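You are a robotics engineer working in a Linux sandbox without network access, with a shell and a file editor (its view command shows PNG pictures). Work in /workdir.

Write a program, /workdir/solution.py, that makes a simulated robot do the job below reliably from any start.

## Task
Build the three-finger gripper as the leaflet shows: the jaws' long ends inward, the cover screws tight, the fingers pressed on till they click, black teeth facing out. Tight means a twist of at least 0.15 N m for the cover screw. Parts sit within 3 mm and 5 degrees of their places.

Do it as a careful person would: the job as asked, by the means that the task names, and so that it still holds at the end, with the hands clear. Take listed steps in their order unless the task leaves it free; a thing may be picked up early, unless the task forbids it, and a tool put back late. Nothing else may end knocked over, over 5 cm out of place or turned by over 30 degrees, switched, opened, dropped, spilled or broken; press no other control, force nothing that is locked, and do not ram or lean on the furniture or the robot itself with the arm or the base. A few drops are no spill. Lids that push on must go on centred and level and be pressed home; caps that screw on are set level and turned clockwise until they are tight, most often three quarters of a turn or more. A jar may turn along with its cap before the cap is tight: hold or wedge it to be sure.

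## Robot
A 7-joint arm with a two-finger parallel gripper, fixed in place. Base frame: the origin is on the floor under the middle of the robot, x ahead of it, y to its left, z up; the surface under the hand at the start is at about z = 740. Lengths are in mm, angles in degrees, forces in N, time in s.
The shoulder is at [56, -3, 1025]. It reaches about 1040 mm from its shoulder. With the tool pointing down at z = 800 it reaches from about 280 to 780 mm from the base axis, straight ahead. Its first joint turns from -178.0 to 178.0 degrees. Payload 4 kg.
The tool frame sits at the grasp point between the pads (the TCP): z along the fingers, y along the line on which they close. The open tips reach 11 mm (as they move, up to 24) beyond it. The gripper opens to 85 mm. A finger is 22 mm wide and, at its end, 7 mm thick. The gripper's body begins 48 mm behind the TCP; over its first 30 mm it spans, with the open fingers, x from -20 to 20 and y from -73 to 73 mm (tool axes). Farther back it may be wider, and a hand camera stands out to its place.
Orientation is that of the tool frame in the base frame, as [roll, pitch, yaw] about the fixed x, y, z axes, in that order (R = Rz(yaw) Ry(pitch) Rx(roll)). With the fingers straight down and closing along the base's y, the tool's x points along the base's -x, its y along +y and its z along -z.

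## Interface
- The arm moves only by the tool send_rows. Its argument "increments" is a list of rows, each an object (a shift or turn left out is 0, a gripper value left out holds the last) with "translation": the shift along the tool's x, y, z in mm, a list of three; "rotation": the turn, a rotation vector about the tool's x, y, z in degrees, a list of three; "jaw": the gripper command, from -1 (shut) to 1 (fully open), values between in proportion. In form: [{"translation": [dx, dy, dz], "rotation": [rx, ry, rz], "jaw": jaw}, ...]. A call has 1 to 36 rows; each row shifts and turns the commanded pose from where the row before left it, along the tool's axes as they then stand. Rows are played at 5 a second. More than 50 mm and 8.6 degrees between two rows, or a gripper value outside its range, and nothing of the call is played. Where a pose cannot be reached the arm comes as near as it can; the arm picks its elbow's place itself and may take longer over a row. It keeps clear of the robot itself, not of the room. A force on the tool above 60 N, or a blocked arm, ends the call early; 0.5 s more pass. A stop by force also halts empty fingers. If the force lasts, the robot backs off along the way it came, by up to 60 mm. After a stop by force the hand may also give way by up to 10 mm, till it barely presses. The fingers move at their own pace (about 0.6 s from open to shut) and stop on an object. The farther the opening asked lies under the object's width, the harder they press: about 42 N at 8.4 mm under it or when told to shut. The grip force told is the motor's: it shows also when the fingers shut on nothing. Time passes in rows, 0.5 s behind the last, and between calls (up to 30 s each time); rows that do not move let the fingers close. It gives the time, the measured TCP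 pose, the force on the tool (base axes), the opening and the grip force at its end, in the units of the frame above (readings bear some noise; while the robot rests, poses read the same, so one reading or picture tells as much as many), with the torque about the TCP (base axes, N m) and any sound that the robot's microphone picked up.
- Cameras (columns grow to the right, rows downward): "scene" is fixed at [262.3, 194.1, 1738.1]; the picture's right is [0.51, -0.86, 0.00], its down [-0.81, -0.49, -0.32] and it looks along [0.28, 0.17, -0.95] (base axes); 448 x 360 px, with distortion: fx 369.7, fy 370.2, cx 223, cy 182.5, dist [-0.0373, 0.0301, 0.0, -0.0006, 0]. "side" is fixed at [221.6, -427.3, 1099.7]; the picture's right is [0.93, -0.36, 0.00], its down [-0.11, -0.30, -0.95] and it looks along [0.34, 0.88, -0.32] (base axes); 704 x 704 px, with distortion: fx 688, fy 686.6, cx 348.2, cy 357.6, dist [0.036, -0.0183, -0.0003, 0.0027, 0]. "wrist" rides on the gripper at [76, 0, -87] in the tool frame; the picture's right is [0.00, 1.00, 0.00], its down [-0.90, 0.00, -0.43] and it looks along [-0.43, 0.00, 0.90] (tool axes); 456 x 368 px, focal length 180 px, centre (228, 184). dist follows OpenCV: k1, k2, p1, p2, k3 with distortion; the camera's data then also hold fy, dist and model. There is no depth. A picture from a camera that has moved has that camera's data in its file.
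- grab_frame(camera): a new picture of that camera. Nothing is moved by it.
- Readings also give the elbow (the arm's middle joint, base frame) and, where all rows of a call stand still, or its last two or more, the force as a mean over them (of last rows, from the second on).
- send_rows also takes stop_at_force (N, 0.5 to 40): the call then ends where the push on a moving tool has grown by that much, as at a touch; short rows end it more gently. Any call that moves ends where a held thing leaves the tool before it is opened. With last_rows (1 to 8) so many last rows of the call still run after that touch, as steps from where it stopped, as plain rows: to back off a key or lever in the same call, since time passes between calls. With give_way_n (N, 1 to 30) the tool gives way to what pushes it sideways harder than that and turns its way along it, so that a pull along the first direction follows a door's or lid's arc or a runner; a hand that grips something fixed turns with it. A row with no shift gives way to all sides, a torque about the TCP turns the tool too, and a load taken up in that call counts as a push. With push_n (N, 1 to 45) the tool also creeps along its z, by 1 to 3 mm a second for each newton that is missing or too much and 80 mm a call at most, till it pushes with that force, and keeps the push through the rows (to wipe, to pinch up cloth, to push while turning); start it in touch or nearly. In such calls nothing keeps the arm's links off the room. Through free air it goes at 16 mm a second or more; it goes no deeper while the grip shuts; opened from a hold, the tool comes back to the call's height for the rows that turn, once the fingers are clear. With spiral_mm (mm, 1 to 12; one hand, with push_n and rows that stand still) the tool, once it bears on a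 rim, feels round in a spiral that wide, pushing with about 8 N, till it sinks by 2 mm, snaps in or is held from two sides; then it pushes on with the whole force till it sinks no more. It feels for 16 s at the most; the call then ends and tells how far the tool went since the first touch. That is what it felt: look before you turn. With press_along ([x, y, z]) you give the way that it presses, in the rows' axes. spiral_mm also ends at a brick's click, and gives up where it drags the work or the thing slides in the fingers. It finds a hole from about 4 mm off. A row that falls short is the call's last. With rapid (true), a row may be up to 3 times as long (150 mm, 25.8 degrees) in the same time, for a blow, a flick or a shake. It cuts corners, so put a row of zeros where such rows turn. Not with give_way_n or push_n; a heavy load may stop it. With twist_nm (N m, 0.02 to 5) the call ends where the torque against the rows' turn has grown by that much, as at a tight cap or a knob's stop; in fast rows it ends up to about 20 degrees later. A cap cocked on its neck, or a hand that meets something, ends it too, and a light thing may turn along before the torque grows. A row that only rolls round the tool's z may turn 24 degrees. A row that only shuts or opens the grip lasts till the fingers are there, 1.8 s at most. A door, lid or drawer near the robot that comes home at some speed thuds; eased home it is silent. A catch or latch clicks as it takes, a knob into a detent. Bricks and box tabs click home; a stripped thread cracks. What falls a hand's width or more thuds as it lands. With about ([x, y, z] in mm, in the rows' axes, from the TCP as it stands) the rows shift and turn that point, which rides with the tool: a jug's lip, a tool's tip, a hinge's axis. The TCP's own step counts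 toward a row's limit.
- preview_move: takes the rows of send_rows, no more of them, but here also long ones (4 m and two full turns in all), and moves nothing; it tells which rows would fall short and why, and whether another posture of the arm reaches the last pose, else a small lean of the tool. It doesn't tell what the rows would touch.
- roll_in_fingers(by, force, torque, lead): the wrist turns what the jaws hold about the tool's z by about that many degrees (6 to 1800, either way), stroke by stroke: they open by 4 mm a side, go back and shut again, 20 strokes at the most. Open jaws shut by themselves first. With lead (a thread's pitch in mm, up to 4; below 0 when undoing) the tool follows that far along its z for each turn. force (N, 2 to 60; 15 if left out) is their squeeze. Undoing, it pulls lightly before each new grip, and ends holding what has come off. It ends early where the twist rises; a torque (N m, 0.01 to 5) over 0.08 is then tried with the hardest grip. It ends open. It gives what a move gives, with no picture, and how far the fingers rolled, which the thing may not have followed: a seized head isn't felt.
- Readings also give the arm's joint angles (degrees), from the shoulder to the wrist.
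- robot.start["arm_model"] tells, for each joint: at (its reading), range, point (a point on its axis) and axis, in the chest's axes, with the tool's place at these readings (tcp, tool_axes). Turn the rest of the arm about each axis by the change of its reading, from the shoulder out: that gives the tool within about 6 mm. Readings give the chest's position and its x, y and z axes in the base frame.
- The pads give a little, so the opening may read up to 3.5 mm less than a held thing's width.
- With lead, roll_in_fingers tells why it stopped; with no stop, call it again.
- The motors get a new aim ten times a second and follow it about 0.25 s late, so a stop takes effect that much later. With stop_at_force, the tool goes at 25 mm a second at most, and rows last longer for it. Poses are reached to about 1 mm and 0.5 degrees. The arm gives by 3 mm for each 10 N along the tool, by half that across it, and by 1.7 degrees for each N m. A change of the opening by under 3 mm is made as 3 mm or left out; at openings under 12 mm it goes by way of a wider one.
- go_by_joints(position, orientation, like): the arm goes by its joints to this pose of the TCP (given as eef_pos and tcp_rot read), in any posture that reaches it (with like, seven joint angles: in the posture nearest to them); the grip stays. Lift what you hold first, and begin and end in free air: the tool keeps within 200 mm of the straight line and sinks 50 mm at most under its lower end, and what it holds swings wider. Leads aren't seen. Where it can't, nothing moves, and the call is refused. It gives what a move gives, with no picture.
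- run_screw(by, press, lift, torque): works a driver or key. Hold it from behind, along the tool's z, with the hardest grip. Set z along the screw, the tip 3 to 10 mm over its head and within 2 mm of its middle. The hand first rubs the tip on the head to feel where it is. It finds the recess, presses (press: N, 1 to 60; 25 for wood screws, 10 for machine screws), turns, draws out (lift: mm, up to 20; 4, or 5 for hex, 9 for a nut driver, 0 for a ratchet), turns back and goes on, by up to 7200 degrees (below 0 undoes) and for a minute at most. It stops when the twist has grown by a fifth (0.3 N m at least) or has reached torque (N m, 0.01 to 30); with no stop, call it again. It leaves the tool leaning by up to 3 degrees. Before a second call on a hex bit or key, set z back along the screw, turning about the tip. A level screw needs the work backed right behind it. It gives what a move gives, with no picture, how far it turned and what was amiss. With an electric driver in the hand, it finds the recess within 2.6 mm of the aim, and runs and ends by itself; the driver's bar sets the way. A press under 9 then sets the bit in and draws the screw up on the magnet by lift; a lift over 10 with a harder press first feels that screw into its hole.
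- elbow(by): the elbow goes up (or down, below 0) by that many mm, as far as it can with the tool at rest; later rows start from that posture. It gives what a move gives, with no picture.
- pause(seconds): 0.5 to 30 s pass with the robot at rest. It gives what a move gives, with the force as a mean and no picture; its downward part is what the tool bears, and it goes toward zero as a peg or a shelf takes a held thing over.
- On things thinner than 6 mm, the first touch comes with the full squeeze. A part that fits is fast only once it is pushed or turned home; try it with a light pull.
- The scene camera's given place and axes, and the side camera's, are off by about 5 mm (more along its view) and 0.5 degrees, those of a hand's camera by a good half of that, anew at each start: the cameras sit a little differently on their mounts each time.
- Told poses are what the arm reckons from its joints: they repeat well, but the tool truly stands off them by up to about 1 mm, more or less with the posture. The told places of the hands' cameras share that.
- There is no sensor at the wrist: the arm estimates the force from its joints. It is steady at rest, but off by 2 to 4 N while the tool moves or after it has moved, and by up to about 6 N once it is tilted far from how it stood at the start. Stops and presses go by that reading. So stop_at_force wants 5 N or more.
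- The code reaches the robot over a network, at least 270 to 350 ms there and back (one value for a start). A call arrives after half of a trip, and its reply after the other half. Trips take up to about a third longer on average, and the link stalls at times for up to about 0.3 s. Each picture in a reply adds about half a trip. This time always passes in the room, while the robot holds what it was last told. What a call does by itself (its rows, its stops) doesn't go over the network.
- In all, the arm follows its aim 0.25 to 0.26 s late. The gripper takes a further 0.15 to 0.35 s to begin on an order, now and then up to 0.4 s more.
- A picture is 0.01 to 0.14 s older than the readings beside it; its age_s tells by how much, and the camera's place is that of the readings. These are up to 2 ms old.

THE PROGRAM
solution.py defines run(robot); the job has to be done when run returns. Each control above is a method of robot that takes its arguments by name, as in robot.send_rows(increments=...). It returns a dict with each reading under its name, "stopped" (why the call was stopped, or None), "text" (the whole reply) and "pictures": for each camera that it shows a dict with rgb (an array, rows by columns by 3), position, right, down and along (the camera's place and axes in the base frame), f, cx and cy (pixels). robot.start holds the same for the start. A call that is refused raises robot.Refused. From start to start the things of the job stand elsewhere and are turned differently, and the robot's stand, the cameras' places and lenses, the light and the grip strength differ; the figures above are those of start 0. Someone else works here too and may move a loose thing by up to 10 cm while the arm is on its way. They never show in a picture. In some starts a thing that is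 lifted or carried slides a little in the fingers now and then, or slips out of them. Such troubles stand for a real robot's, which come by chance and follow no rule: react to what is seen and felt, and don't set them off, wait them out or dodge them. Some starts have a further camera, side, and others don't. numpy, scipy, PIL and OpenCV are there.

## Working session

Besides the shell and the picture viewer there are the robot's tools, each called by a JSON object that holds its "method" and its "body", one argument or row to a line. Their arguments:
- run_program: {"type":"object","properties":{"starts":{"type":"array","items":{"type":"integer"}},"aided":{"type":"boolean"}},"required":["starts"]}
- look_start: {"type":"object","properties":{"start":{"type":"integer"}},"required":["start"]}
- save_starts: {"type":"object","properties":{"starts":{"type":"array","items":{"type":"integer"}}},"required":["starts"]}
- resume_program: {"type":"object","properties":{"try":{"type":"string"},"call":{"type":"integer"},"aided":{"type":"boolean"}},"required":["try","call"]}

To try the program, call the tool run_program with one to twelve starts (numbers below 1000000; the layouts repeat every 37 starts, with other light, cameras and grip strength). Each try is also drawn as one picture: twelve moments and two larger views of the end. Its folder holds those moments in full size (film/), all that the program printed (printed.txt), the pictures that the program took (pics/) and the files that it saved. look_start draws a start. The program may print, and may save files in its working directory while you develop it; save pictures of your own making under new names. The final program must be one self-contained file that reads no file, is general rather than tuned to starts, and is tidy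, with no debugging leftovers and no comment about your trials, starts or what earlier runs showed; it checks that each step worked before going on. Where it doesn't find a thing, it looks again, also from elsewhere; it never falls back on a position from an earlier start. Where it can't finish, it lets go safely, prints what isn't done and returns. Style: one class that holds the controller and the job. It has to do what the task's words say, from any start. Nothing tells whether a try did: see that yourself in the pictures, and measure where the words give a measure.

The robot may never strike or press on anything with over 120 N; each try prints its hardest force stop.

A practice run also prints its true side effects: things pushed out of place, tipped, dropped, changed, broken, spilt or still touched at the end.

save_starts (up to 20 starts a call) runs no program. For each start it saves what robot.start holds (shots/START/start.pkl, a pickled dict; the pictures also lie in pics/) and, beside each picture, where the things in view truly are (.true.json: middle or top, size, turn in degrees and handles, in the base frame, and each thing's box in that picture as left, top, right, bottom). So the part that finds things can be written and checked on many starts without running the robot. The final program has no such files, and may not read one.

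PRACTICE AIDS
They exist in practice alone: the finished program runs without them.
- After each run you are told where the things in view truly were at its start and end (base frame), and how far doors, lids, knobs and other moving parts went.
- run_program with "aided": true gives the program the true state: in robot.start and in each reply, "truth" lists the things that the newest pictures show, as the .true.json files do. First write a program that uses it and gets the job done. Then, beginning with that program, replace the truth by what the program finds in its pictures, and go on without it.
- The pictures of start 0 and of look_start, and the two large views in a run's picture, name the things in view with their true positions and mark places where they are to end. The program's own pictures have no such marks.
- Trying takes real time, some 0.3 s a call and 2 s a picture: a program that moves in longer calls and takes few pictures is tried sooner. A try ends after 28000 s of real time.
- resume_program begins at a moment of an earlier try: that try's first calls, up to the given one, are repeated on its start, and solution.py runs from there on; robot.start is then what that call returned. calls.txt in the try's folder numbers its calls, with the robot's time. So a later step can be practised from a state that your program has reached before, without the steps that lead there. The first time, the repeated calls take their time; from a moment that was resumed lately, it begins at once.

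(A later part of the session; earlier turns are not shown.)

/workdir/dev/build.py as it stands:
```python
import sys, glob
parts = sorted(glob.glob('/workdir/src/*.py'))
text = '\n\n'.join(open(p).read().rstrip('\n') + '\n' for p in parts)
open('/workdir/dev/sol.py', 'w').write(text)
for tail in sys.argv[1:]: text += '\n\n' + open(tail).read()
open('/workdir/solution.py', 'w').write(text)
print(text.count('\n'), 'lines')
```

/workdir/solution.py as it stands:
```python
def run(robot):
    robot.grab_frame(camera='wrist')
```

{"method": "resume_program", "body": {
  "try": "031_start105",
  "call": 284
}}

```text
start 105: the program ran to its end; ended at 579 s after 1 calls; force stops 0; side effects: none; picture: runs/035_start105/film.png
truly, at the start (base frame, mm): gripper piston middle [681.0, 149.0, 772.0], turned 0.0 degrees; bronze gland ring middle [384.0, 301.0, 744.0], turned -59.0 degrees; wedge cone middle [472.0, 161.0, 747.0], turned 170.0 degrees; gripper cover middle [637.0, 415.0, 750.0], turned -174.0 degrees; base jaw middle [734.0, -197.0, 757.0], turned 157.0 degrees; base jaw middle [587.0, -76.0, 757.0], turned -21.0 degrees; base jaw middle [423.0, 106.0, 757.0], turned 8.0 degrees; gripper finger middle [746.0, 59.0, 750.0], turned 80.0 degrees; cover screw middle [700.0, 42.0, 773.0], turned -90.0 degrees; gripper finger middle [685.0, 240.0, 750.0], turned 49.0 degrees; cover screw middle [700.0, 6.0, 773.0], turned -90.0 degrees; gripper finger middle [436.0, -163.0, 750.0], turned 73.0 degrees; cover screw middle [700.0, -30.0, 773.0], turned -90.0 degrees; yellow t-handle hex key middle [700.0, -92.0, 800.0], turned 180.0 degrees
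truly, at the end (base frame, mm): gripper piston middle [575.0, 200.0, 804.0], turned 46.0 degrees; bronze gland ring middle [575.0, 200.0, 794.0], turned -70.0 degrees; wedge cone middle [575.0, 200.0, 804.0], turned -172.0 degrees; gripper cover middle [575.0, 200.0, 822.0], turned 150.0 degrees; base jaw middle [557.0, 169.0, 815.0], turned -120.0 degrees; base jaw middle [558.0, 231.0, 815.0], turned 120.0 degrees; base jaw middle [611.0, 200.0, 815.0], turned 0.0 degrees; gripper finger middle [746.0, 59.0, 750.0], turned 80.0 degrees; cover screw middle [597.0, 238.0, 822.0], turned -60.0 degrees; gripper finger middle [685.0, 240.0, 750.0], turned 49.0 degrees; cover screw middle [531.0, 200.0, 822.0], turned -60.0 degrees; gripper finger middle [436.0, -163.0, 750.0], turned 73.0 degrees; cover screw middle [597.0, 162.0, 822.0], turned -120.0 degrees; gripper leaflet middle [905.0, 185.0, 873.0], turned -92.0 degrees; yellow t-handle hex key middle [700.0, -92.0, 800.0], turned 180.0 degrees
```

{"method": "resume_program", "body": {
  "try": "031_start106",
  "call": 289
}}

```text
start 106: the program ran to its end; ended at 572 s after 1 calls; force stops 0; side effects: none; picture: runs/036_start106/film.png
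truly, at the start (base frame, mm): gripper piston middle [468.0, 223.0, 772.0], turned 165.0 degrees; bronze gland ring middle [529.0, 441.0, 744.0], turned 117.0 degrees; wedge cone middle [329.0, 404.0, 747.0], turned 16.0 degrees; gripper cover middle [664.0, 481.0, 750.0], turned 116.0 degrees; base jaw middle [706.0, 242.0, 757.0], turned -56.0 degrees; base jaw middle [436.0, 140.0, 757.0], turned -172.0 degrees; base jaw middle [652.0, -136.0, 757.0], turned -24.0 degrees; gripper finger middle [514.0, 315.0, 750.0], turned -47.0 degrees; cover screw middle [700.0, 42.0, 773.0], turned -90.0 degrees; gripper finger middle [603.0, -55.0, 750.0], turned -177.0 degrees; cover screw middle [700.0, 6.0, 773.0], turned -90.0 degrees; gripper finger middle [504.0, 32.0, 750.0], turned -32.0 degrees; cover screw middle [700.0, -30.0, 773.0], turned -90.0 degrees; yellow t-handle hex key middle [700.0, -92.0, 800.0], turned -180.0 degrees
truly, at the end (base frame, mm): gripper piston middle [575.0, 200.0, 804.0], turned -179.0 degrees; bronze gland ring middle [575.0, 200.0, 794.0], turned 100.0 degrees; wedge cone middle [575.0, 200.0, 804.0], turned -10.0 degrees; gripper cover middle [575.0, 200.0, 822.0], turned 150.0 degrees; base jaw middle [611.0, 200.0, 815.0], turned 0.0 degrees; base jaw middle [557.0, 169.0, 815.0], turned -120.0 degrees; base jaw middle [557.0, 230.0, 815.0], turned 120.0 degrees; gripper finger middle [514.0, 315.0, 750.0], turned -47.0 degrees; cover screw middle [597.0, 238.0, 822.0], turned -91.0 degrees; gripper finger middle [603.0, -55.0, 750.0], turned -177.0 degrees; cover screw middle [531.0, 200.0, 822.0], turned -71.0 degrees; gripper finger middle [504.0, 32.0, 750.0], turned -32.0 degrees; cover screw middle [597.0, 162.0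, 822.0], turned -121.0 degrees; gripper leaflet middle [890.0, 241.0, 873.0], turned -92.0 degrees; yellow t-handle hex key middle [700.0, -92.0, 800.0], turned -180.0 degrees
```

{"method": "resume_program", "body": {
  "try": "031_start107",
  "call": 493
}}

```text
start 107: the program ran to its end; ended at 1005 s after 1 calls; force stops 0; side effects: none; picture: runs/037_start107/film.png
truly, at the start (base frame, mm): gripper piston middle [497.0, 235.0, 772.0], turned 12.0 degrees; bronze gland ring middle [591.0, 511.0, 744.0], turned 26.0 degrees; wedge cone middle [512.0, 430.0, 747.0], turned 115.0 degrees; gripper cover middle [687.0, 282.0, 750.0], turned -117.0 degrees; base jaw middle [616.0, 1.0, 757.0], turned -53.0 degrees; base jaw middle [743.0, 153.0, 757.0], turned -75.0 degrees; base jaw middle [556.0, -40.0, 757.0], turned -40.0 degrees; gripper finger middle [551.0, -216.0, 750.0], turned 51.0 degrees; cover screw middle [700.0, -58.0, 773.0], turned -90.0 degrees; gripper finger middle [744.0, 19.0, 750.0], turned 69.0 degrees; cover screw middle [700.0, -94.0, 773.0], turned -90.0 degrees; gripper finger middle [690.0, 145.0, 750.0], turned 168.0 degrees; cover screw middle [700.0, -130.0, 773.0], turned -90.0 degrees
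truly, at the end (base frame, mm): gripper piston middle [575.0, 100.0, 804.0], turned -3.0 degrees; bronze gland ring middle [575.0, 100.0, 794.0], turned -7.0 degrees; wedge cone middle [575.0, 101.0, 804.0], turned 113.0 degrees; gripper cover middle [576.0, 100.0, 822.0], turned -90.0 degrees; base jaw middle [611.0, 100.0, 815.0], turned 0.0 degrees; base jaw middle [558.0, 69.0, 815.0], turned -120.0 degrees; base jaw middle [557.0, 131.0, 815.0], turned 120.0 degrees; gripper finger middle [551.0, -216.0, 750.0], turned 51.0 degrees; cover screw middle [597.0, 138.0, 822.0], turned -63.0 degrees; gripper finger middle [744.0, 19.0, 750.0], turned 69.0 degrees; cover screw middle [531.0, 100.0, 822.0], turned -75.0 degrees; gripper finger middle [690.0, 145.0, 750.0], turned 168.0 degrees; cover screw middle [597.0, 62.0, 822.0], turned -45.0 degrees; gripper leaflet middle [911.0, 155.0, 873.0], turned -90.0 degrees; yellow t-handle hex key middle [700.0, -192.0, 800.0], turned -180.0 degrees
```

```bash
cd /workdir; grep -h 'STEP\|BACK' runs/020_*/log.txt | head -60
```

```text
STEP -47.0 key -168.0 0 tool 11.7 T 0.12 +- 0.02 w 17.9 25.6
STEP -50.0 key -171.0 1 tool 9.0 T -0.00 +- 0.01 w 17.9 25.5
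STEP -52.0 key -173.0 1 tool 6.9 T -0.03 +- 0.01 w 17.9 25.9
STEP -54.0 key -176.0 1 tool 4.1 T 0.10 +- 0.03 w 17.9 26.1
STEP -55.0 key -179.0 1 tool 1.4 T 0.17 +- 0.02 w 17.9 25.6
STEP -56.0 key 179.0 1 tool -0.8 T 0.19 +- 0.03 w 17.9 25.9
STEP -58.0 key 177.0 0 tool -3.3 T 0.32 +- 0.01 w 17.9 26.3
STEP -60.0 key 175.0 0 tool -5.6 T 0.43 +- 0.01 w 17.9 26.1
STEP -62.0 key 172.0 0 tool -8.3 T 0.32 +- 0.02 w 17.9 25.9
STEP -64.0 key 169.0 0 tool -10.7 T 0.19 +- 0.03 w 17.9 25.9
STEP -66.0 key 167.0 0 tool -12.9 T 0.29 +- 0.02 w 17.9 26.0
STEP -69.0 key 165.0 0 tool -15.3 T 0.31 +- 0.03 w 17.9 26.1
STEP -71.0 key 162.0 0 tool -18.2 T 0.20 +- 0.01 w 17.9 26.5
STEP -74.0 key 160.0 0 tool -20.6 T 0.26 +- 0.03 w 17.9 25.9
STEP -76.0 key 158.0 0 tool -22.8 T 0.35 +- 0.03 w 17.9 26.1
STEP -78.0 key 155.0 0 tool -25.3 T 0.39 +- 0.02 w 17.9 25.8
STEP -80.0 key 153.0 0 tool -27.7 T 0.42 +- 0.02 w 18.2 25.5
STEP -82.0 key 151.0 0 tool -29.9 T 0.53 +- 0.02 w 18.2 25.9
STEP -85.0 key 148.0 0 tool -32.5 T 0.59 +- 0.02 w 18.2 25.2
STEP -87.0 key 146.0 0 tool -34.9 T 0.67 +- 0.02 w 18.2 25.9
STEP -89.0 key 144.0 0 tool -37.3 T 0.60 +- 0.02 w 18.2 25.9
STEP -92.0 key 142.0 0 tool -39.9 T 0.63 +- 0.01 w 18.2 26.3
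STEP -93.0 key 140.0 0 tool -42.2 T 0.65 +- 0.01 w 18.9 25.6
STEP -95.0 key 139.0 0 tool -44.5 T 0.72 +- 0.02 w 19.2 25.6
STEP -96.0 key 137.0 0 tool -47.1 T 0.79 +- 0.01 w 19.5 25.9
STEP -98.0 key 136.0 0 tool -49.4 T 0.85 +- 0.02 w 19.8 26.0
STEP -99.0 key 134.0 0 tool -52.2 T 0.83 +- 0.01 w 20.5 25.8
STEP -100.0 key 133.0 0 tool -54.4 T 0.91 +- 0.02 w 20.8 25.7
BACK -100.0 key 133.0 tool -52.2 T 0.55 +- 0.04 w 19.8
BACK -100.0 key 133.0 tool -49.4 T 0.52 +- 0.01 w 18.9
BACK -100.0 key 134.0 tool -46.9 T 0.39 +- 0.05 w 17.9
BACK -100.0 key 136.0 tool -44.2 T 0.12 +- 0.01 w 17.9
BACK -100.0 key 139.0 tool -41.3 T 0.12 +- 0.02 w 17.9
BACK -100.0 key 142.0 tool -38.2 T 0.08 +- 0.01 w 17.9
```

{"method": "resume_program", "body": {
  "try": "031_start108",
  "call": 291
}}

```text
start 108: the program ran to its end; ended at 588 s after 1 calls; force stops 0; side effects: none; picture: runs/038_start108/film.png
truly, at the start (base frame, mm): gripper piston middle [507.0, 537.0, 772.0], turned -150.0 degrees; bronze gland ring middle [443.0, 671.0, 744.0], turned 81.0 degrees; wedge cone middle [635.0, 618.0, 747.0], turned -140.0 degrees; gripper cover middle [422.0, 330.0, 750.0], turned 61.0 degrees; base jaw middle [810.0, 145.0, 757.0], turned 57.0 degrees; base jaw middle [319.0, 132.0, 757.0], turned -76.0 degrees; base jaw middle [526.0, -48.0, 757.0], turned 90.0 degrees; gripper finger middle [442.0, 187.0, 750.0], turned 73.0 degrees; cover screw middle [700.0, 142.0, 773.0], turned -90.0 degrees; gripper finger middle [342.0, 203.0, 750.0], turned -104.0 degrees; cover screw middle [700.0, 106.0, 773.0], turned -90.0 degrees; gripper finger middle [514.0, 112.0, 750.0], turned -153.0 degrees; cover screw middle [700.0, 70.0, 773.0], turned -90.0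 degrees
truly, at the end (base frame, mm): gripper piston middle [575.0, 300.0, 804.0], turned -166.0 degrees; bronze gland ring middle [574.0, 300.0, 794.0], turned 68.0 degrees; wedge cone middle [575.0, 300.0, 804.0], turned -142.0 degrees; gripper cover middle [575.0, 300.0, 822.0], turned 30.0 degrees; base jaw middle [557.0, 331.0, 815.0], turned 120.0 degrees; base jaw middle [611.0, 300.0, 815.0], turned 0.0 degrees; base jaw middle [557.0, 270.0, 815.0], turned -119.0 degrees; gripper finger middle [442.0, 187.0, 750.0], turned 73.0 degrees; cover screw middle [597.0, 338.0, 822.0], turned -121.0 degrees; gripper finger middle [342.0, 203.0, 750.0], turned -104.0 degrees; cover screw middle [531.0, 300.0, 822.0], turned -59.0 degrees; gripper finger middle [514.0, 112.0, 750.0], turned -153.0 degrees; cover screw middle [597.0, 262.0, 822.0], turned -119.0 degrees; gripper leaflet middle [846.0, 429.0, 873.0], turned -77.0 degrees; yellow t-handle hex key middle [700.0, 8.0, 800.0], turned -180.0 degrees
```

{"method": "resume_program", "body": {
  "try": "031_start109",
  "call": 365
}}

```text
start 109: the program ran to its end; ended at 718 s after 1 calls; force stops 0; side effects: none; picture: runs/039_start109/film.png
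truly, at the start (base frame, mm): gripper piston middle [600.0, 360.0, 772.0], turned -78.0 degrees; bronze gland ring middle [615.0, 446.0, 744.0], turned -90.0 degrees; wedge cone middle [404.0, 427.0, 747.0], turned -5.0 degrees; gripper cover middle [609.0, 642.0, 750.0], turned -125.0 degrees; base jaw middle [510.0, 63.0, 757.0], turned -79.0 degrees; base jaw middle [449.0, 158.0, 757.0], turned -117.0 degrees; base jaw middle [399.0, 0.0, 757.0], turned -180.0 degrees; gripper finger middle [688.0, 306.0, 750.0], turned -35.0 degrees; cover screw middle [700.0, 42.0, 773.0], turned -90.0 degrees; gripper finger middle [382.0, 73.0, 750.0], turned 157.0 degrees; cover screw middle [700.0, 6.0, 773.0], turned -90.0 degrees; gripper finger middle [778.0, -22.0, 750.0], turned -109.0 degrees; cover screw middle [700.0, -30.0, 773.0], turned -90.0 degrees; yellow t-handle hex key middle [700.0, -92.0, 800.0], turned -180.0 degrees
truly, at the end (base frame, mm): gripper piston middle [575.0, 200.0, 804.0], turned -93.0 degrees; bronze gland ring middle [575.0, 201.0, 794.0], turned -173.0 degrees; wedge cone middle [574.0, 201.0, 804.0], turned -96.0 degrees; gripper cover middle [575.0, 200.0, 822.0], turned -90.0 degrees; base jaw middle [609.0, 200.0, 815.0], turned 0.0 degrees; base jaw middle [557.0, 170.0, 815.0], turned -120.0 degrees; base jaw middle [557.0, 231.0, 815.0], turned 120.0 degrees; gripper finger middle [688.0, 306.0, 750.0], turned -35.0 degrees; cover screw middle [597.0, 238.0, 822.0], turned -90.0 degrees; gripper finger middle [382.0, 73.0, 750.0], turned 157.0 degrees; cover screw middle [531.0, 200.0, 822.0], turned -76.0 degrees; gripper finger middle [778.0, -22.0, 750.0], turned -109.0 degrees; cover screw middle [597.0, 162.0, 822.0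], turned -120.0 degrees; gripper leaflet middle [898.0, 237.0, 873.0], turned -86.0 degrees; yellow t-handle hex key middle [700.0, -92.0, 800.0], turned -180.0 degrees
```

{"method": "resume_program", "body": {
  "try": "031_start110",
  "call": 313
}}

```text
start 110: the program ran to its end; ended at 622 s after 1 calls; force stops 0; side effects: none; picture: runs/040_start110/film.png
truly, at the start (base frame, mm): gripper piston middle [461.0, 271.0, 772.0], turned -158.0 degrees; bronze gland ring middle [453.0, 567.0, 744.0], turned 53.0 degrees; wedge cone middle [406.0, 411.0, 747.0], turned -94.0 degrees; gripper cover middle [689.0, 413.0, 750.0], turned -8.0 degrees; base jaw middle [750.0, 78.0, 757.0], turned -39.0 degrees; base jaw middle [739.0, 217.0, 757.0], turned -72.0 degrees; base jaw middle [661.0, -133.0, 757.0], turned 127.0 degrees; gripper finger middle [631.0, 110.0, 750.0], turned -54.0 degrees; cover screw middle [700.0, 92.0, 773.0], turned -90.0 degrees; gripper finger middle [523.0, 90.0, 750.0], turned 109.0 degrees; cover screw middle [700.0, 56.0, 773.0], turned -90.0 degrees; gripper finger middle [500.0, -46.0, 750.0], turned -124.0 degrees; cover screw middle [700.0, 20.0, 773.0], turned -90.0 degrees
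truly, at the end (base frame, mm): gripper piston middle [575.0, 250.0, 804.0], turned -158.0 degrees; bronze gland ring middle [575.0, 250.0, 794.0], turned 23.0 degrees; wedge cone middle [575.0, 250.0, 804.0], turned -72.0 degrees; gripper cover middle [575.0, 249.0, 822.0], turned 30.0 degrees; base jaw middle [611.0, 250.0, 815.0], turned 0.0 degrees; base jaw middle [557.0, 281.0, 815.0], turned 120.0 degrees; base jaw middle [557.0, 220.0, 815.0], turned -120.0 degrees; gripper finger middle [631.0, 110.0, 750.0], turned -54.0 degrees; cover screw middle [597.0, 288.0, 822.0], turned -90.0 degrees; gripper finger middle [523.0, 90.0, 750.0], turned 109.0 degrees; cover screw middle [531.0, 250.0, 822.0], turned -59.0 degrees; gripper finger middle [500.0, -46.0, 750.0], turned -124.0 degrees; cover screw middle [597.0, 212.0, 822.0], turned -120.0 degrees; gripper leaflet middle [910.0, 233.0, 873.0], turned -91.0 degrees; yellow t-handle hex key middle [700.0, -42.0, 800.0], turned 180.0 degrees
```

{"method": "resume_program", "body": {
  "try": "031_start111",
  "call": 326
}}

```text
start 111: the program ran to its end; ended at 653 s after 1 calls; force stops 0; side effects: none; picture: runs/041_start111/film.png
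truly, at the start (base frame, mm): gripper piston middle [459.0, 317.0, 772.0], turned -107.0 degrees; bronze gland ring middle [455.0, 455.0, 744.0], turned -145.0 degrees; wedge cone middle [480.0, 681.0, 747.0], turned -31.0 degrees; gripper cover middle [616.0, 577.0, 750.0], turned -2.0 degrees; base jaw middle [462.0, 225.0, 757.0], turned -91.0 degrees; base jaw middle [359.0, 38.0, 757.0], turned -33.0 degrees; base jaw middle [624.0, 113.0, 757.0], turned -92.0 degrees; gripper finger middle [684.0, 425.0, 750.0], turned -157.0 degrees; cover screw middle [700.0, 142.0, 773.0], turned -90.0 degrees; gripper finger middle [583.0, 205.0, 750.0], turned -93.0 degrees; cover screw middle [700.0, 106.0, 773.0], turned -90.0 degrees; gripper finger middle [678.0, 268.0, 750.0], turned -143.0 degrees; cover screw middle [700.0, 70.0, 773.0], turned -90.0 degrees; yellow t-handle hex key middle [700.0, 8.0, 800.0], turned -180.0 degrees
truly, at the end (base frame, mm): gripper piston middle [575.0, 300.0, 804.0], turned -107.0 degrees; bronze gland ring middle [575.0, 300.0, 794.0], turned -157.0 degrees; wedge cone middle [575.0, 300.0, 804.0], turned -61.0 degrees; gripper cover middle [575.0, 300.0, 822.0], turned 29.0 degrees; base jaw middle [557.0, 269.0, 815.0], turned -120.0 degrees; base jaw middle [611.0, 300.0, 815.0], turned 0.0 degrees; base jaw middle [557.0, 332.0, 815.0], turned 120.0 degrees; gripper finger middle [684.0, 425.0, 750.0], turned -157.0 degrees; cover screw middle [597.0, 338.0, 822.0], turned -120.0 degrees; gripper finger middle [583.0, 205.0, 750.0], turned -93.0 degrees; cover screw middle [531.0, 300.0, 822.0], turned -61.0 degrees; gripper finger middle [678.0, 268.0, 750.0], turned -143.0 degrees; cover screw middle [597.0, 262.0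, 822.0], turned -120.0 degrees; gripper leaflet middle [901.0, 362.0, 873.0], turned -89.0 degrees; yellow t-handle hex key middle [700.0, 8.0, 800.0], turned -180.0 degrees
```

```bash
cd /workdir/dev; python3 build.py; cd ..; cmp solution.py dev/solution_031.py && cmp solution.py runs/031_start100/solution.py && echo same
```

```text
1715 lines
same
```

{"method": "run_program", "body": {
  "starts": [112,113,114,115,116,117,118,119,120,121,122,123]
}}

```text
start 112: the program ran to its end; ended at 1503 s after 753 calls; force stops 0; side effects: none; picture: runs/042_start112/film.png
truly, at the start (base frame, mm): gripper piston middle [416.0, 384.0, 772.0], turned 8.0 degrees; bronze gland ring middle [404.0, 157.0, 744.0], turned 166.0 degrees; wedge cone middle [552.0, 338.0, 747.0], turned 170.0 degrees; gripper cover middle [668.0, 466.0, 750.0], turned -85.0 degrees; base jaw middle [797.0, -142.0, 757.0], turned 17.0 degrees; base jaw middle [601.0, -189.0, 757.0], turned -180.0 degrees; base jaw middle [437.0, 72.0, 757.0], turned -71.0 degrees; gripper finger middle [513.0, 11.0, 750.0], turned 110.0 degrees; cover screw middle [700.0, -58.0, 773.0], turned -90.0 degrees; gripper finger middle [689.0, 36.0, 750.0], turned -79.0 degrees; cover screw middle [700.0, -94.0, 773.0], turned -90.0 degrees; gripper finger middle [666.0, 158.0, 750.0], turned -152.0 degrees; cover screw middle [700.0, -130.0, 773.0], turned -90.0 degrees; yellow t-handle hex key middle [700.0, -192.0, 800.0], turned 180.0 degrees
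truly, at the end (base frame, mm): gripper piston middle [575.0, 100.0, 804.0], turned -18.0 degrees; bronze gland ring middle [575.0, 100.0, 794.0], turned 156.0 degrees; wedge cone middle [575.0, 100.0, 804.0], turned 158.0 degrees; gripper cover middle [575.0, 100.0, 822.0], turned -90.0 degrees; base jaw middle [557.0, 131.0, 815.0], turned 120.0 degrees; base jaw middle [558.0, 70.0, 815.0], turned -120.0 degrees; base jaw middle [611.0, 100.0, 815.0], turned 0.0 degrees; gripper finger middle [555.0, 65.0, 846.0], turned -120.0 degrees; cover screw middle [597.0, 138.0, 815.0], turned -108.0 degrees; gripper finger middle [617.0, 100.0, 846.0], turned 0.0 degrees; cover screw middle [531.0, 100.0, 815.0], turned -97.0 degrees; gripper finger middle [554.0, 136.0, 846.0], turned 120.0 degrees; cover screw middle [597.0, 62.0, 815.0], turned -65.0 degrees; gripper leaflet middle [908.0, 113.0, 873.0], turned -86.0 degrees; yellow t-handle hex key middle [700.0, -192.0, 800.0], turned 180.0 degrees
The gripper is built.

start 113: the program ran to its end; ended at 5420 s after 2494 calls; force stops 0; side effects: none; picture: runs/042_start113/film.png
truly, at the start (base frame, mm): gripper piston middle [478.0, 552.0, 772.0], turned -40.0 degrees; bronze gland ring middle [609.0, 461.0, 744.0], turned -78.0 degrees; wedge cone middle [448.0, 331.0, 747.0], turned -160.0 degrees; gripper cover middle [648.0, 282.0, 750.0], turned -107.0 degrees; base jaw middle [581.0, -244.0, 757.0], turned -62.0 degrees; base jaw middle [412.0, -182.0, 757.0], turned -23.0 degrees; base jaw middle [423.0, -37.0, 757.0], turned -63.0 degrees; gripper finger middle [645.0, -34.0, 750.0], turned -173.0 degrees; cover screw middle [700.0, -58.0, 773.0], turned -90.0 degrees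; gripper finger middle [555.0, -111.0, 750.0], turned 160.0 degrees; cover screw middle [700.0, -94.0, 773.0], turned -90.0 degrees; gripper finger middle [502.0, -33.0, 750.0], turned -59.0 degrees; cover screw middle [700.0, -130.0, 773.0], turned -90.0 degrees; yellow t-handle hex key middle [700.0, -192.0, 800.0], turned -180.0 degrees
truly, at the end (base frame, mm): gripper piston middle [576.0, 104.0, 807.0], turned -68.0 degrees; bronze gland ring middle [572.0, 95.0, 816.0], turned -153.0 degrees; wedge cone middle [448.0, 331.0, 747.0], turned -160.0 degrees; gripper cover middle [648.0, 282.0, 750.0], turned -107.0 degrees; base jaw middle [581.0, -244.0, 757.0], turned -62.0 degrees; base jaw middle [412.0, -182.0, 757.0], turned -23.0 degrees; base jaw middle [423.0, -37.0, 757.0], turned -63.0 degrees; gripper finger middle [645.0, -34.0, 750.0], turned -173.0 degrees; cover screw middle [700.0, -58.0, 773.0], turned -90.0 degrees; gripper finger middle [555.0, -111.0, 750.0], turned 160.0 degrees; cover screw middle [700.0, -94.0, 773.0], turned -90.0 degrees; gripper finger middle [502.0, -33.0, 750.0], turned -59.0 degrees; cover screw middle [700.0, -130.0, 773.0], turned -90.0 degrees; yellow t-handle hex key middle [700.0, -192.0, 800.0], turned -180.0 degrees; gripper leaflet middle [919.0, 184.0, 873.0], turned -90.0 degrees
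Setback: the part slipped out of the fingers.
Setback: a gland ring is nowhere to be seen.
Setback: a gland ring is nowhere to be seen.
Setback: a gland ring is nowhere to be seen.
Setback: a gland ring is nowhere to be seen.
Setback: a gland ring is nowhere to be seen.
Setback: a gland ring is nowhere to be seen.
Setback: a gland ring is nowhere to be seen.
Setback: a gland ring is nowhere to be seen.
Setback: a gland ring is nowhere to be seen.
Setback: a gland ring is nowhere to be seen.
Setback: a gland ring is nowhere to be seen.
Setback: a gland ring is nowhere to be seen.
Setback: a gland ring is nowhere to be seen.
Setback: a gland ring is nowhere to be seen.
Setback: a gland ring is nowhere to be seen.
Setback: a gland ring is nowhere to be seen.
Setback: a gland ring is nowhere to be seen.
Setback: a gland ring is nowhere to be seen.
Setback: a gland ring is nowhere to be seen.
Setback: a gland ring is nowhere to be seen.
Setback: a gland ring is nowhere to be seen.
Gave up: a gland ring is nowhere to be seen.
Not done: 1 gland ring not fitted, 1 cone not fitted, 3 jaw not fitted, 1 cover not fitted, 3 screw not fitted, 3 finger not fitted, 3 screw not tight.

start 114: the program ran to its end; ended at 1652 s after 816 calls; force stops 0; side effects: none; picture: runs/042_start114/film.png
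truly, at the start (base frame, mm): gripper piston middle [636.0, -8.0, 772.0], turned 46.0 degrees; bronze gland ring middle [442.0, 70.0, 744.0], turned 69.0 degrees; wedge cone middle [446.0, 413.0, 747.0], turned 11.0 degrees; gripper cover middle [743.0, 364.0, 750.0], turned 15.0 degrees; base jaw middle [719.0, 49.0, 757.0], turned 100.0 degrees; base jaw middle [569.0, -66.0, 757.0], turned 67.0 degrees; base jaw middle [623.0, -159.0, 757.0], turned -123.0 degrees; gripper finger middle [684.0, -310.0, 750.0], turned 75.0 degrees; cover screw middle [700.0, -58.0, 773.0], turned -90.0 degrees; gripper finger middle [561.0, -2.0, 750.0], turned -75.0 degrees; cover screw middle [700.0, -94.0, 773.0], turned -90.0 degrees; gripper finger middle [397.0, -147.0, 750.0], turned 146.0 degrees; cover screw middle [700.0, -130.0, 773.0], turned -90.0 degrees; yellow t-handle hex key middle [700.0, -192.0, 800.0], turned -180.0 degrees
truly, at the end (base frame, mm): gripper piston middle [575.0, 100.0, 804.0], turned 63.0 degrees; bronze gland ring middle [575.0, 100.0, 794.0], turned 67.0 degrees; wedge cone middle [575.0, 100.0, 804.0], turned -23.0 degrees; gripper cover middle [575.0, 100.0, 822.0], turned 30.0 degrees; base jaw middle [558.0, 70.0, 815.0], turned -120.0 degrees; base jaw middle [611.0, 101.0, 815.0], turned 0.0 degrees; base jaw middle [557.0, 131.0, 815.0], turned 120.0 degrees; gripper finger middle [554.0, 136.0, 846.0], turned 120.0 degrees; cover screw middle [597.0, 138.0, 815.0], turned -135.0 degrees; gripper finger middle [555.0, 64.0, 846.0], turned -120.0 degrees; cover screw middle [531.0, 100.0, 815.0], turned -103.0 degrees; gripper finger middle [617.0, 101.0, 846.0], turned 0.0 degrees; cover screw middle [597.0, 62.0, 815.0],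 turned -59.0 degrees; yellow t-handle hex key middle [700.0, -192.0, 800.0], turned -180.0 degrees; gripper leaflet middle [877.0, 20.0, 873.0], turned -94.0 degrees
The gripper is built.

start 115: the program ran to its end; ended at 1590 s after 771 calls; force stops 0; side effects: none; picture: runs/042_start115/film.png
truly, at the start (base frame, mm): gripper piston middle [621.0, 401.0, 772.0], turned 166.0 degrees; bronze gland ring middle [443.0, 238.0, 744.0], turned 125.0 degrees; wedge cone middle [398.0, 348.0, 747.0], turned 79.0 degrees; gripper cover middle [624.0, 247.0, 750.0], turned 109.0 degrees; base jaw middle [444.0, -91.0, 757.0], turned 157.0 degrees; base jaw middle [452.0, -196.0, 757.0], turned 124.0 degrees; base jaw middle [597.0, -381.0, 757.0], turned -144.0 degrees; gripper finger middle [612.0, -196.0, 750.0], turned -169.0 degrees; cover screw middle [700.0, -158.0, 773.0], turned -90.0 degrees; gripper finger middle [746.0, 103.0, 750.0], turned -26.0 degrees; cover screw middle [700.0, -194.0, 773.0], turned -90.0 degrees; gripper finger middle [440.0, -307.0, 750.0], turned 169.0 degrees; cover screw middle [700.0, -230.0, 773.0], turned -90.0 degrees
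truly, at the end (base frame, mm): gripper piston middle [575.0, 0.0, 804.0], turned 135.0 degrees; bronze gland ring middle [575.0, 0.0, 794.0], turned 98.0 degrees; wedge cone middle [575.0, 0.0, 804.0], turned 37.0 degrees; gripper cover middle [575.0, 0.0, 822.0], turned 150.0 degrees; base jaw middle [558.0, -30.0, 815.0], turned -120.0 degrees; base jaw middle [558.0, 30.0, 815.0], turned 120.0 degrees; base jaw middle [611.0, 0.0, 815.0], turned 0.0 degrees; gripper finger middle [555.0, -36.0, 846.0], turned -120.0 degrees; cover screw middle [531.0, 0.0, 815.0], turned -136.0 degrees; gripper finger middle [617.0, 0.0, 846.0], turned 0.0 degrees; cover screw middle [597.0, -38.0, 815.0], turned -105.0 degrees; gripper finger middle [555.0, 36.0, 846.0], turned 120.0 degrees; cover screw middle [597.0, 38.0, 815.0], turned -31.0 degrees; gripper leaflet middle [901.0, 20.0, 873.0], turned -87.0 degrees; yellow t-handle hex key middle [700.0, -292.0, 800.0], turned 180.0 degrees
Setback: the jaw does not go home.
The gripper is built.

start 116: the program ran to its end; ended at 1638 s after 787 calls; force stops 0; side effects: none; picture: runs/042_start116/film.png
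truly, at the start (base frame, mm): gripper piston middle [432.0, 245.0, 772.0], turned -111.0 degrees; bronze gland ring middle [446.0, 329.0, 744.0], turned -83.0 degrees; wedge cone middle [541.0, 349.0, 747.0], turned 15.0 degrees; gripper cover middle [684.0, 371.0, 750.0], turned 106.0 degrees; base jaw middle [673.0, 139.0, 757.0], turned 91.0 degrees; base jaw middle [578.0, 107.0, 757.0], turned 170.0 degrees; base jaw middle [524.0, -9.0, 757.0], turned -79.0 degrees; gripper finger middle [693.0, 212.0, 750.0], turned -128.0 degrees; cover screw middle [700.0, 42.0, 773.0], turned -90.0 degrees; gripper finger middle [420.0, 105.0, 750.0], turned -133.0 degrees; cover screw middle [700.0, 6.0, 773.0], turned -90.0 degrees; gripper finger middle [506.0, -126.0, 750.0], turned -166.0 degrees; cover screw middle [700.0, -30.0, 773.0], turned -90.0 degrees
truly, at the end (base frame, mm): gripper piston middle [575.0, 200.0, 804.0], turned -127.0 degrees; bronze gland ring middle [575.0, 200.0, 794.0], turned -97.0 degrees; wedge cone middle [575.0, 200.0, 804.0], turned -1.0 degrees; gripper cover middle [575.0, 201.0, 822.0], turned 150.0 degrees; base jaw middle [557.0, 231.0, 815.0], turned 120.0 degrees; base jaw middle [557.0, 169.0, 815.0], turned -120.0 degrees; base jaw middle [611.0, 200.0, 815.0], turned 0.0 degrees; gripper finger middle [554.0, 237.0, 846.0], turned 120.0 degrees; cover screw middle [597.0, 238.0, 815.0], turned -136.0 degrees; gripper finger middle [554.0, 164.0, 846.0], turned -120.0 degrees; cover screw middle [531.0, 200.0, 815.0], turned -75.0 degrees; gripper finger middle [617.0, 200.0, 846.0], turned 0.0 degrees; cover screw middle [597.0, 162.0, 815.0], turned -137.0 degrees; gripper leaflet middle [895.0, 199.0, 873.0],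 turned -89.0 degrees; yellow t-handle hex key middle [700.0, -92.0, 800.0], turned -180.0 degrees
Setback: the part slipped out of the fingers.
The gripper is built.

start 117: the program ran to its end; ended at 1622 s after 805 calls; force stops 0; side effects: none; picture: runs/042_start117/film.png
truly, at the start (base frame, mm): gripper piston middle [381.0, 424.0, 772.0], turned -85.0 degrees; bronze gland ring middle [454.0, 641.0, 744.0], turned -144.0 degrees; wedge cone middle [482.0, 426.0, 747.0], turned -115.0 degrees; gripper cover middle [634.0, 550.0, 750.0], turned -45.0 degrees; base jaw middle [669.0, 253.0, 757.0], turned -86.0 degrees; base jaw middle [602.0, 95.0, 757.0], turned 71.0 degrees; base jaw middle [430.0, 253.0, 757.0], turned -24.0 degrees; gripper finger middle [579.0, 405.0, 750.0], turned 59.0 degrees; cover screw middle [700.0, 142.0, 773.0], turned -90.0 degrees; gripper finger middle [526.0, 29.0, 750.0], turned 104.0 degrees; cover screw middle [700.0, 106.0, 773.0], turned -90.0 degrees; gripper finger middle [446.0, 110.0, 750.0], turned -78.0 degrees; cover screw middle [700.0, 70.0, 773.0], turned -90.0 degrees
truly, at the end (base frame, mm): gripper piston middle [575.0, 300.0, 804.0], turned -99.0 degrees; bronze gland ring middle [576.0, 300.0, 794.0], turned -158.0 degrees; wedge cone middle [575.0, 300.0, 804.0], turned -131.0 degrees; gripper cover middle [575.0, 300.0, 822.0], turned -90.0 degrees; base jaw middle [557.0, 331.0, 815.0], turned 120.0 degrees; base jaw middle [611.0, 300.0, 815.0], turned 0.0 degrees; gripper finger middle [554.0, 337.0, 846.0], turned 120.0 degrees; cover screw middle [597.0, 338.0, 815.0], turned -82.0 degrees; gripper finger middle [555.0, 264.0, 846.0], turned -120.0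 degrees; cover screw middle [531.0, 300.0, 815.0], turned -76.0 degrees; gripper finger middle [617.0, 300.0, 846.0], turned 0.0 degrees; cover screw middle [597.0, 262.0, 815.0], turned -137.0 degrees; gripper leaflet middle [874.0, 191.0, 873.0], turned -84.0 degrees; yellow t-handle hex key middle [700.0, 8.0, 800.0], turned 180.0 degrees
The gripper is built.

start 118: the program ran to its end; ended at 1629 s after 809 calls; force stops 0; side effects: none; picture: runs/042_start118/film.png
truly, at the start (base frame, mm): gripper piston middle [479.0, 311.0, 772.0], turned 2.0 degrees; bronze gland ring middle [478.0, 581.0, 744.0], turned 170.0 degrees; wedge cone middle [552.0, 554.0, 747.0], turned 104.0 degrees; gripper cover middle [680.0, 486.0, 750.0], turned 85.0 degrees; base jaw middle [674.0, -113.0, 757.0], turned -16.0 degrees; base jaw middle [561.0, 60.0, 757.0], turned -164.0 degrees; base jaw middle [413.0, 78.0, 757.0], turned 168.0 degrees; gripper finger middle [775.0, 344.0, 750.0], turned -170.0 degrees; cover screw middle [750.0, 92.0, 773.0], turned -90.0 degrees; gripper finger middle [538.0, 121.0, 750.0], turned -173.0 degrees; cover screw middle [750.0, 56.0, 773.0], turned -90.0 degrees; gripper finger middle [766.0, 205.0, 750.0], turned 20.0 degrees; cover screw middle [750.0, 20.0, 773.0], turned -90.0 degrees
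truly, at the end (base frame, mm): gripper piston middle [625.0, 250.0, 804.0], turned 2.0 degrees; bronze gland ring middle [625.0, 250.0, 794.0], turned 127.0 degrees; wedge cone middle [625.0, 250.0, 804.0], turned 89.0 degrees; gripper cover middle [626.0, 250.0, 822.0], turned 30.0 degrees; base jaw middle [661.0, 251.0, 815.0], turned 0.0 degrees; base jaw middle [607.0, 220.0, 815.0], turned -120.0 degrees; base jaw middle [608.0, 281.0, 815.0], turned 120.0 degrees; gripper finger middle [667.0, 251.0, 846.0], turned 0.0 degrees; cover screw middle [647.0, 288.0, 815.0], turned -91.0 degrees; gripper finger middle [604.0, 214.0, 846.0], turned -120.0 degrees; cover screw middle [647.0, 212.0, 815.0], turned -95.0 degrees; gripper finger middle [605.0, 286.0, 846.0], turned 120.0 degrees; cover screw middle [581.0, 250.0, 815.0], turned -23.0 degrees; gripper leaflet middle [920.0, 224.0, 873.0], turned -93.0 degrees; yellow t-handle hex key middle [750.0, -42.0, 800.0], turned -180.0 degrees
Setback: the part slipped out of the fingers.
Setback: the part slipped out of the fingers.
The gripper is built.

start 119: the program ran to its end; ended at 1516 s after 737 calls; force stops 0; side effects: none; picture: runs/042_start119/film.png
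truly, at the start (base frame, mm): gripper piston middle [686.0, 156.0, 772.0], turned -32.0 degrees; bronze gland ring middle [426.0, 280.0, 744.0], turned -179.0 degrees; wedge cone middle [447.0, 507.0, 747.0], turned -105.0 degrees; gripper cover middle [592.0, 426.0, 750.0], turned 96.0 degrees; base jaw middle [489.0, 71.0, 757.0], turned -57.0 degrees; base jaw middle [700.0, 284.0, 757.0], turned -79.0 degrees; base jaw middle [641.0, 7.0, 757.0], turned 22.0 degrees; gripper finger middle [591.0, 88.0, 750.0], turned -67.0 degrees; cover screw middle [700.0, 42.0, 773.0], turned -90.0 degrees; gripper finger middle [509.0, -19.0, 750.0], turned -66.0 degrees; cover screw middle [700.0, 6.0, 773.0], turned -90.0 degrees; gripper finger middle [499.0, -160.0, 750.0], turned 115.0 degrees; cover screw middle [700.0, -30.0, 773.0], turned -90.0 degrees; yellow t-handle hex key middle [700.0, -92.0, 800.0], turned -180.0 degrees
truly, at the end (base frame, mm): gripper piston middle [575.0, 201.0, 804.0], turned 12.0 degrees; bronze gland ring middle [575.0, 201.0, 794.0], turned 166.0 degrees; wedge cone middle [574.0, 201.0, 804.0], turned -140.0 degrees; gripper cover middle [575.0, 201.0, 822.0], turned 30.0 degrees; base jaw middle [557.0, 232.0, 815.0], turned 120.0 degrees; base jaw middle [558.0, 170.0, 815.0], turned -120.0 degrees; base jaw middle [611.0, 200.0, 815.0], turned 0.0 degrees; gripper finger middle [554.0, 237.0, 846.0], turned 120.0 degrees; cover screw middle [597.0, 238.0, 815.0], turned -74.0 degrees; gripper finger middle [617.0, 200.0, 846.0], turned 0.0 degrees; cover screw middle [531.0, 200.0, 815.0], turned -74.0 degrees; gripper finger middle [555.0, 164.0, 846.0], turned -120.0 degrees; cover screw middle [597.0, 162.0, 815.0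], turned -134.0 degrees; gripper leaflet middle [850.0, 149.0, 873.0], turned -89.0 degrees; yellow t-handle hex key middle [700.0, -92.0, 800.0], turned -180.0 degrees
The gripper is built.

start 120: the program ran to its end; ended at 1000 s after 425 calls; force stops 0; side effects: none; picture: runs/042_start120/film.png
truly, at the start (base frame, mm): gripper piston middle [438.0, 156.0, 772.0], turned -56.0 degrees; bronze gland ring middle [433.0, 263.0, 744.0], turned -30.0 degrees; wedge cone middle [430.0, 430.0, 747.0], turned 42.0 degrees; gripper cover middle [617.0, 508.0, 750.0], turned -130.0 degrees; base jaw middle [578.0, 84.0, 757.0], turned -142.0 degrees; base jaw middle [474.0, -23.0, 757.0], turned -77.0 degrees; base jaw middle [648.0, 54.0, 757.0], turned 60.0 degrees; gripper finger middle [698.0, 252.0, 750.0], turned -79.0 degrees; cover screw middle [700.0, 42.0, 773.0], turned -90.0 degrees; gripper finger middle [600.0, -60.0, 750.0], turned -11.0 degrees; cover screw middle [700.0, 6.0, 773.0], turned -90.0 degrees; gripper finger middle [628.0, -169.0, 750.0], turned -62.0 degrees; cover screw middle [700.0, -30.0, 773.0], turned -90.0 degrees; yellow t-handle hex key middle [700.0, -92.0, 800.0], turned -180.0 degrees
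truly, at the end (base frame, mm): gripper piston middle [575.0, 201.0, 804.0], turned -53.0 degrees; bronze gland ring middle [575.0, 201.0, 794.0], turned -50.0 degrees; wedge cone middle [575.0, 201.0, 804.0], turned 7.0 degrees; gripper cover middle [409.0, 368.0, 750.0], turned -69.0 degrees; base jaw middle [557.0, 231.0, 815.0], turned 120.0 degrees; base jaw middle [611.0, 200.0, 815.0], turned 1.0 degrees; base jaw middle [556.0, 169.0, 816.0], turned 60.0 degrees; gripper finger middle [698.0, 252.0, 750.0], turned -79.0 degrees; cover screw middle [700.0, 42.0, 773.0], turned -90.0 degrees; gripper finger middle [600.0, -60.0, 750.0], turned -11.0 degrees; cover screw middle [700.0, 6.0, 773.0], turned -90.0 degrees; gripper finger middle [628.0, -169.0, 750.0], turned -62.0 degrees; cover screw middle [700.0, -30.0, 773.0], turned -90.0 degrees
Setback: the cover does not go home.
Setback: the cover does not go home.
Setback: the cover does not go home.
Setback: the cover does not go home.
Setback: the cover does not go home.
Setback: the cover does not go home.
Setback: the cover does not go home.
Setback: the cover does not go home.
Gave up: the cover does not go home.
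Not done: 1 cover not fitted, 3 screw not fitted, 3 finger not fitted, 3 screw not tight.

start 121: the program ran to its end; ended at 1414 s after 718 calls; force stops 0; side effects: none; picture: runs/042_start121/film.png
truly, at the start (base frame, mm): gripper piston middle [337.0, 410.0, 772.0], turned -152.0 degrees; bronze gland ring middle [398.0, 319.0, 744.0], turned -144.0 degrees; wedge cone middle [616.0, 474.0, 747.0], turned 156.0 degrees; gripper cover middle [606.0, 365.0, 750.0], turned 100.0 degrees; base jaw middle [695.0, 250.0, 757.0], turned -119.0 degrees; base jaw middle [640.0, 100.0, 757.0], turned -121.0 degrees; base jaw middle [637.0, -47.0, 757.0], turned 36.0 degrees; gripper finger middle [587.0, 92.0, 750.0], turned -2.0 degrees; cover screw middle [700.0, 42.0, 773.0], turned -90.0 degrees; gripper finger middle [440.0, 174.0, 750.0], turned -157.0 degrees; cover screw middle [700.0, 6.0, 773.0], turned -90.0 degrees; gripper finger middle [464.0, -109.0, 750.0], turned -63.0 degrees; cover screw middle [700.0, -30.0, 773.0], turned -90.0 degrees; yellow t-handle hex key middle [700.0, -92.0, 800.0], turned -180.0 degrees; gripper leaflet middle [853.0, 165.0, 873.0], turned -91.0 degrees
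truly, at the end (base frame, mm): gripper piston middle [575.0, 200.0, 804.0], turned 178.0 degrees; bronze gland ring middle [575.0, 200.0, 794.0], turned -157.0 degrees; wedge cone middle [575.0, 200.0, 804.0], turned 143.0 degrees; gripper cover middle [575.0, 200.0, 822.0], turned 150.0 degrees; base jaw middle [557.0, 231.0, 815.0], turned 120.0 degrees; base jaw middle [557.0, 170.0, 815.0], turned -120.0 degrees; base jaw middle [611.0, 201.0, 815.0], turned 0.0 degrees; gripper finger middle [617.0, 201.0, 846.0], turned 0.0 degrees; cover screw middle [597.0, 238.0, 815.0], turned -110.0 degrees; gripper finger middle [554.0, 164.0, 846.0], turned -120.0 degrees; cover screw middle [531.0, 200.0, 815.0], turned -79.0 degrees; gripper finger middle [554.0, 237.0, 846.0], turned 120.0 degrees; cover screw middle [597.0, 162.0, 815.0], turned -139.0 degrees; gripper leaflet middle [853.0, 165.0, 873.0], turned -91.0 degrees; yellow t-handle hex key middle [700.0, -92.0, 800.0], turned -180.0 degrees
The gripper is built.

start 122: the program ran to its end; ended at 1716 s after 814 calls; force stops 0; side effects: none; picture: runs/042_start122/film.png
truly, at the start (base frame, mm): gripper piston middle [416.0, 241.0, 772.0], turned 59.0 degrees; bronze gland ring middle [346.0, 384.0, 744.0], turned -171.0 degrees; wedge cone middle [690.0, 364.0, 747.0], turned 97.0 degrees; gripper cover middle [591.0, 476.0, 750.0], turned 177.0 degrees; base jaw middle [482.0, 297.0, 757.0], turned 102.0 degrees; base jaw middle [823.0, 38.0, 757.0], turned 2.0 degrees; base jaw middle [523.0, 25.0, 757.0], turned 101.0 degrees; gripper finger middle [519.0, 162.0, 750.0], turned 68.0 degrees; cover screw middle [700.0, 142.0, 773.0], turned -90.0 degrees;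 gripper finger middle [655.0, 160.0, 750.0], turned 60.0 degrees; cover screw middle [700.0, 106.0, 773.0], turned -90.0 degrees; gripper finger middle [724.0, 253.0, 750.0], turned -47.0 degrees; cover screw middle [700.0, 70.0, 773.0], turned -90.0 degrees
truly, at the end (base frame, mm): gripper piston middle [575.0, 300.0, 804.0], turned 55.0 degrees; bronze gland ring middle [575.0, 300.0, 794.0], turned 172.0 degrees; gripper cover middle [576.0, 300.0, 822.0], turned 150.0 degrees; base jaw middle [558.0, 329.0, 815.0], turned 120.0 degrees; base jaw middle [611.0, 300.0, 815.0], turned 0.0 degrees; base jaw middle [558.0, 269.0, 815.0], turned -120.0 degrees; gripper finger middle [617.0, 300.0, 846.0], turned 0.0 degrees; cover screw middle [597.0, 338.0, 815.0], turned -89.0 degrees; gripper finger middle [555.0, 335.0, 846.0], turned 120.0 degrees; cover screw middle [531.0, 300.0, 815.0], turned -86.0 degrees; gripper finger middle [554.0, 263.0, 846.0], turned -120.0 degrees; cover screw middle [597.0, 262.0, 815.0], turned -147.0 degrees; gripper leaflet middle [873.0, 319.0, 873.0], turned -89.0 degrees; yellow t-handle hex key middle [700.0, 8.0, 800.0], turned 180.0 degrees
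Setback: the part slipped out of the fingers.
Setback: the part slipped out of the fingers.
The gripper is built.

start 123: the program ran to its end; ended at 1450 s after 713 calls; force stops 0; side effects: none; picture: runs/042_start123/film.png
truly, at the start (base frame, mm): gripper piston middle [760.0, 210.0, 772.0], turned 169.0 degrees; bronze gland ring middle [577.0, 253.0, 744.0], turned 159.0 degrees; wedge cone middle [702.0, 354.0, 747.0], turned 11.0 degrees; gripper cover middle [400.0, 184.0, 750.0], turned -116.0 degrees; base jaw middle [535.0, -55.0, 757.0], turned -174.0 degrees; base jaw middle [727.0, 27.0, 757.0], turned -105.0 degrees; base jaw middle [508.0, 8.0, 757.0], turned 9.0 degrees; gripper finger middle [581.0, -223.0, 750.0], turned -17.0 degrees; cover screw middle [700.0, -58.0, 773.0], turned -90.0 degrees; gripper finger middle [680.0, 171.0, 750.0], turned 178.0 degrees; cover screw middle [700.0, -94.0, 773.0], turned -90.0 degrees; gripper finger middle [511.0, -247.0, 750.0], turned 50.0 degrees; cover screw middle [700.0, -130.0, 773.0], turned -90.0 degrees; yellow t-handle hex key middle [700.0, -192.0, 800.0], turned -180.0 degrees
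truly, at the end (base frame, mm): gripper piston middle [575.0, 101.0, 804.0], turned 157.0 degrees; bronze gland ring middle [575.0, 100.0, 794.0], turned 158.0 degrees; wedge cone middle [575.0, 101.0, 804.0], turned 8.0 degrees; gripper cover middle [575.0, 100.0, 822.0], turned -90.0 degrees; base jaw middle [558.0, 70.0, 815.0], turned -120.0 degrees; base jaw middle [558.0, 131.0, 815.0], turned 120.0 degrees; base jaw middle [611.0, 101.0, 815.0], turned 0.0 degrees; gripper finger middle [555.0, 65.0, 846.0], turned -120.0 degrees; cover screw middle [597.0, 138.0, 815.0], turned -85.0 degrees; gripper finger middle [617.0, 101.0, 846.0], turned 0.0 degrees; cover screw middle [531.0, 100.0, 815.0], turned -99.0 degrees; gripper finger middle [555.0, 136.0, 846.0], turned 120.0 degrees; cover screw middle [597.0, 62.0, 815.0], turned -69.0 degrees; yellow t-handle hex key middle [700.0, -192.0, 800.0], turned -180.0 degrees; gripper leaflet middle [916.0, 46.0, 873.0], turned -89.0 degrees
The gripper is built.
```

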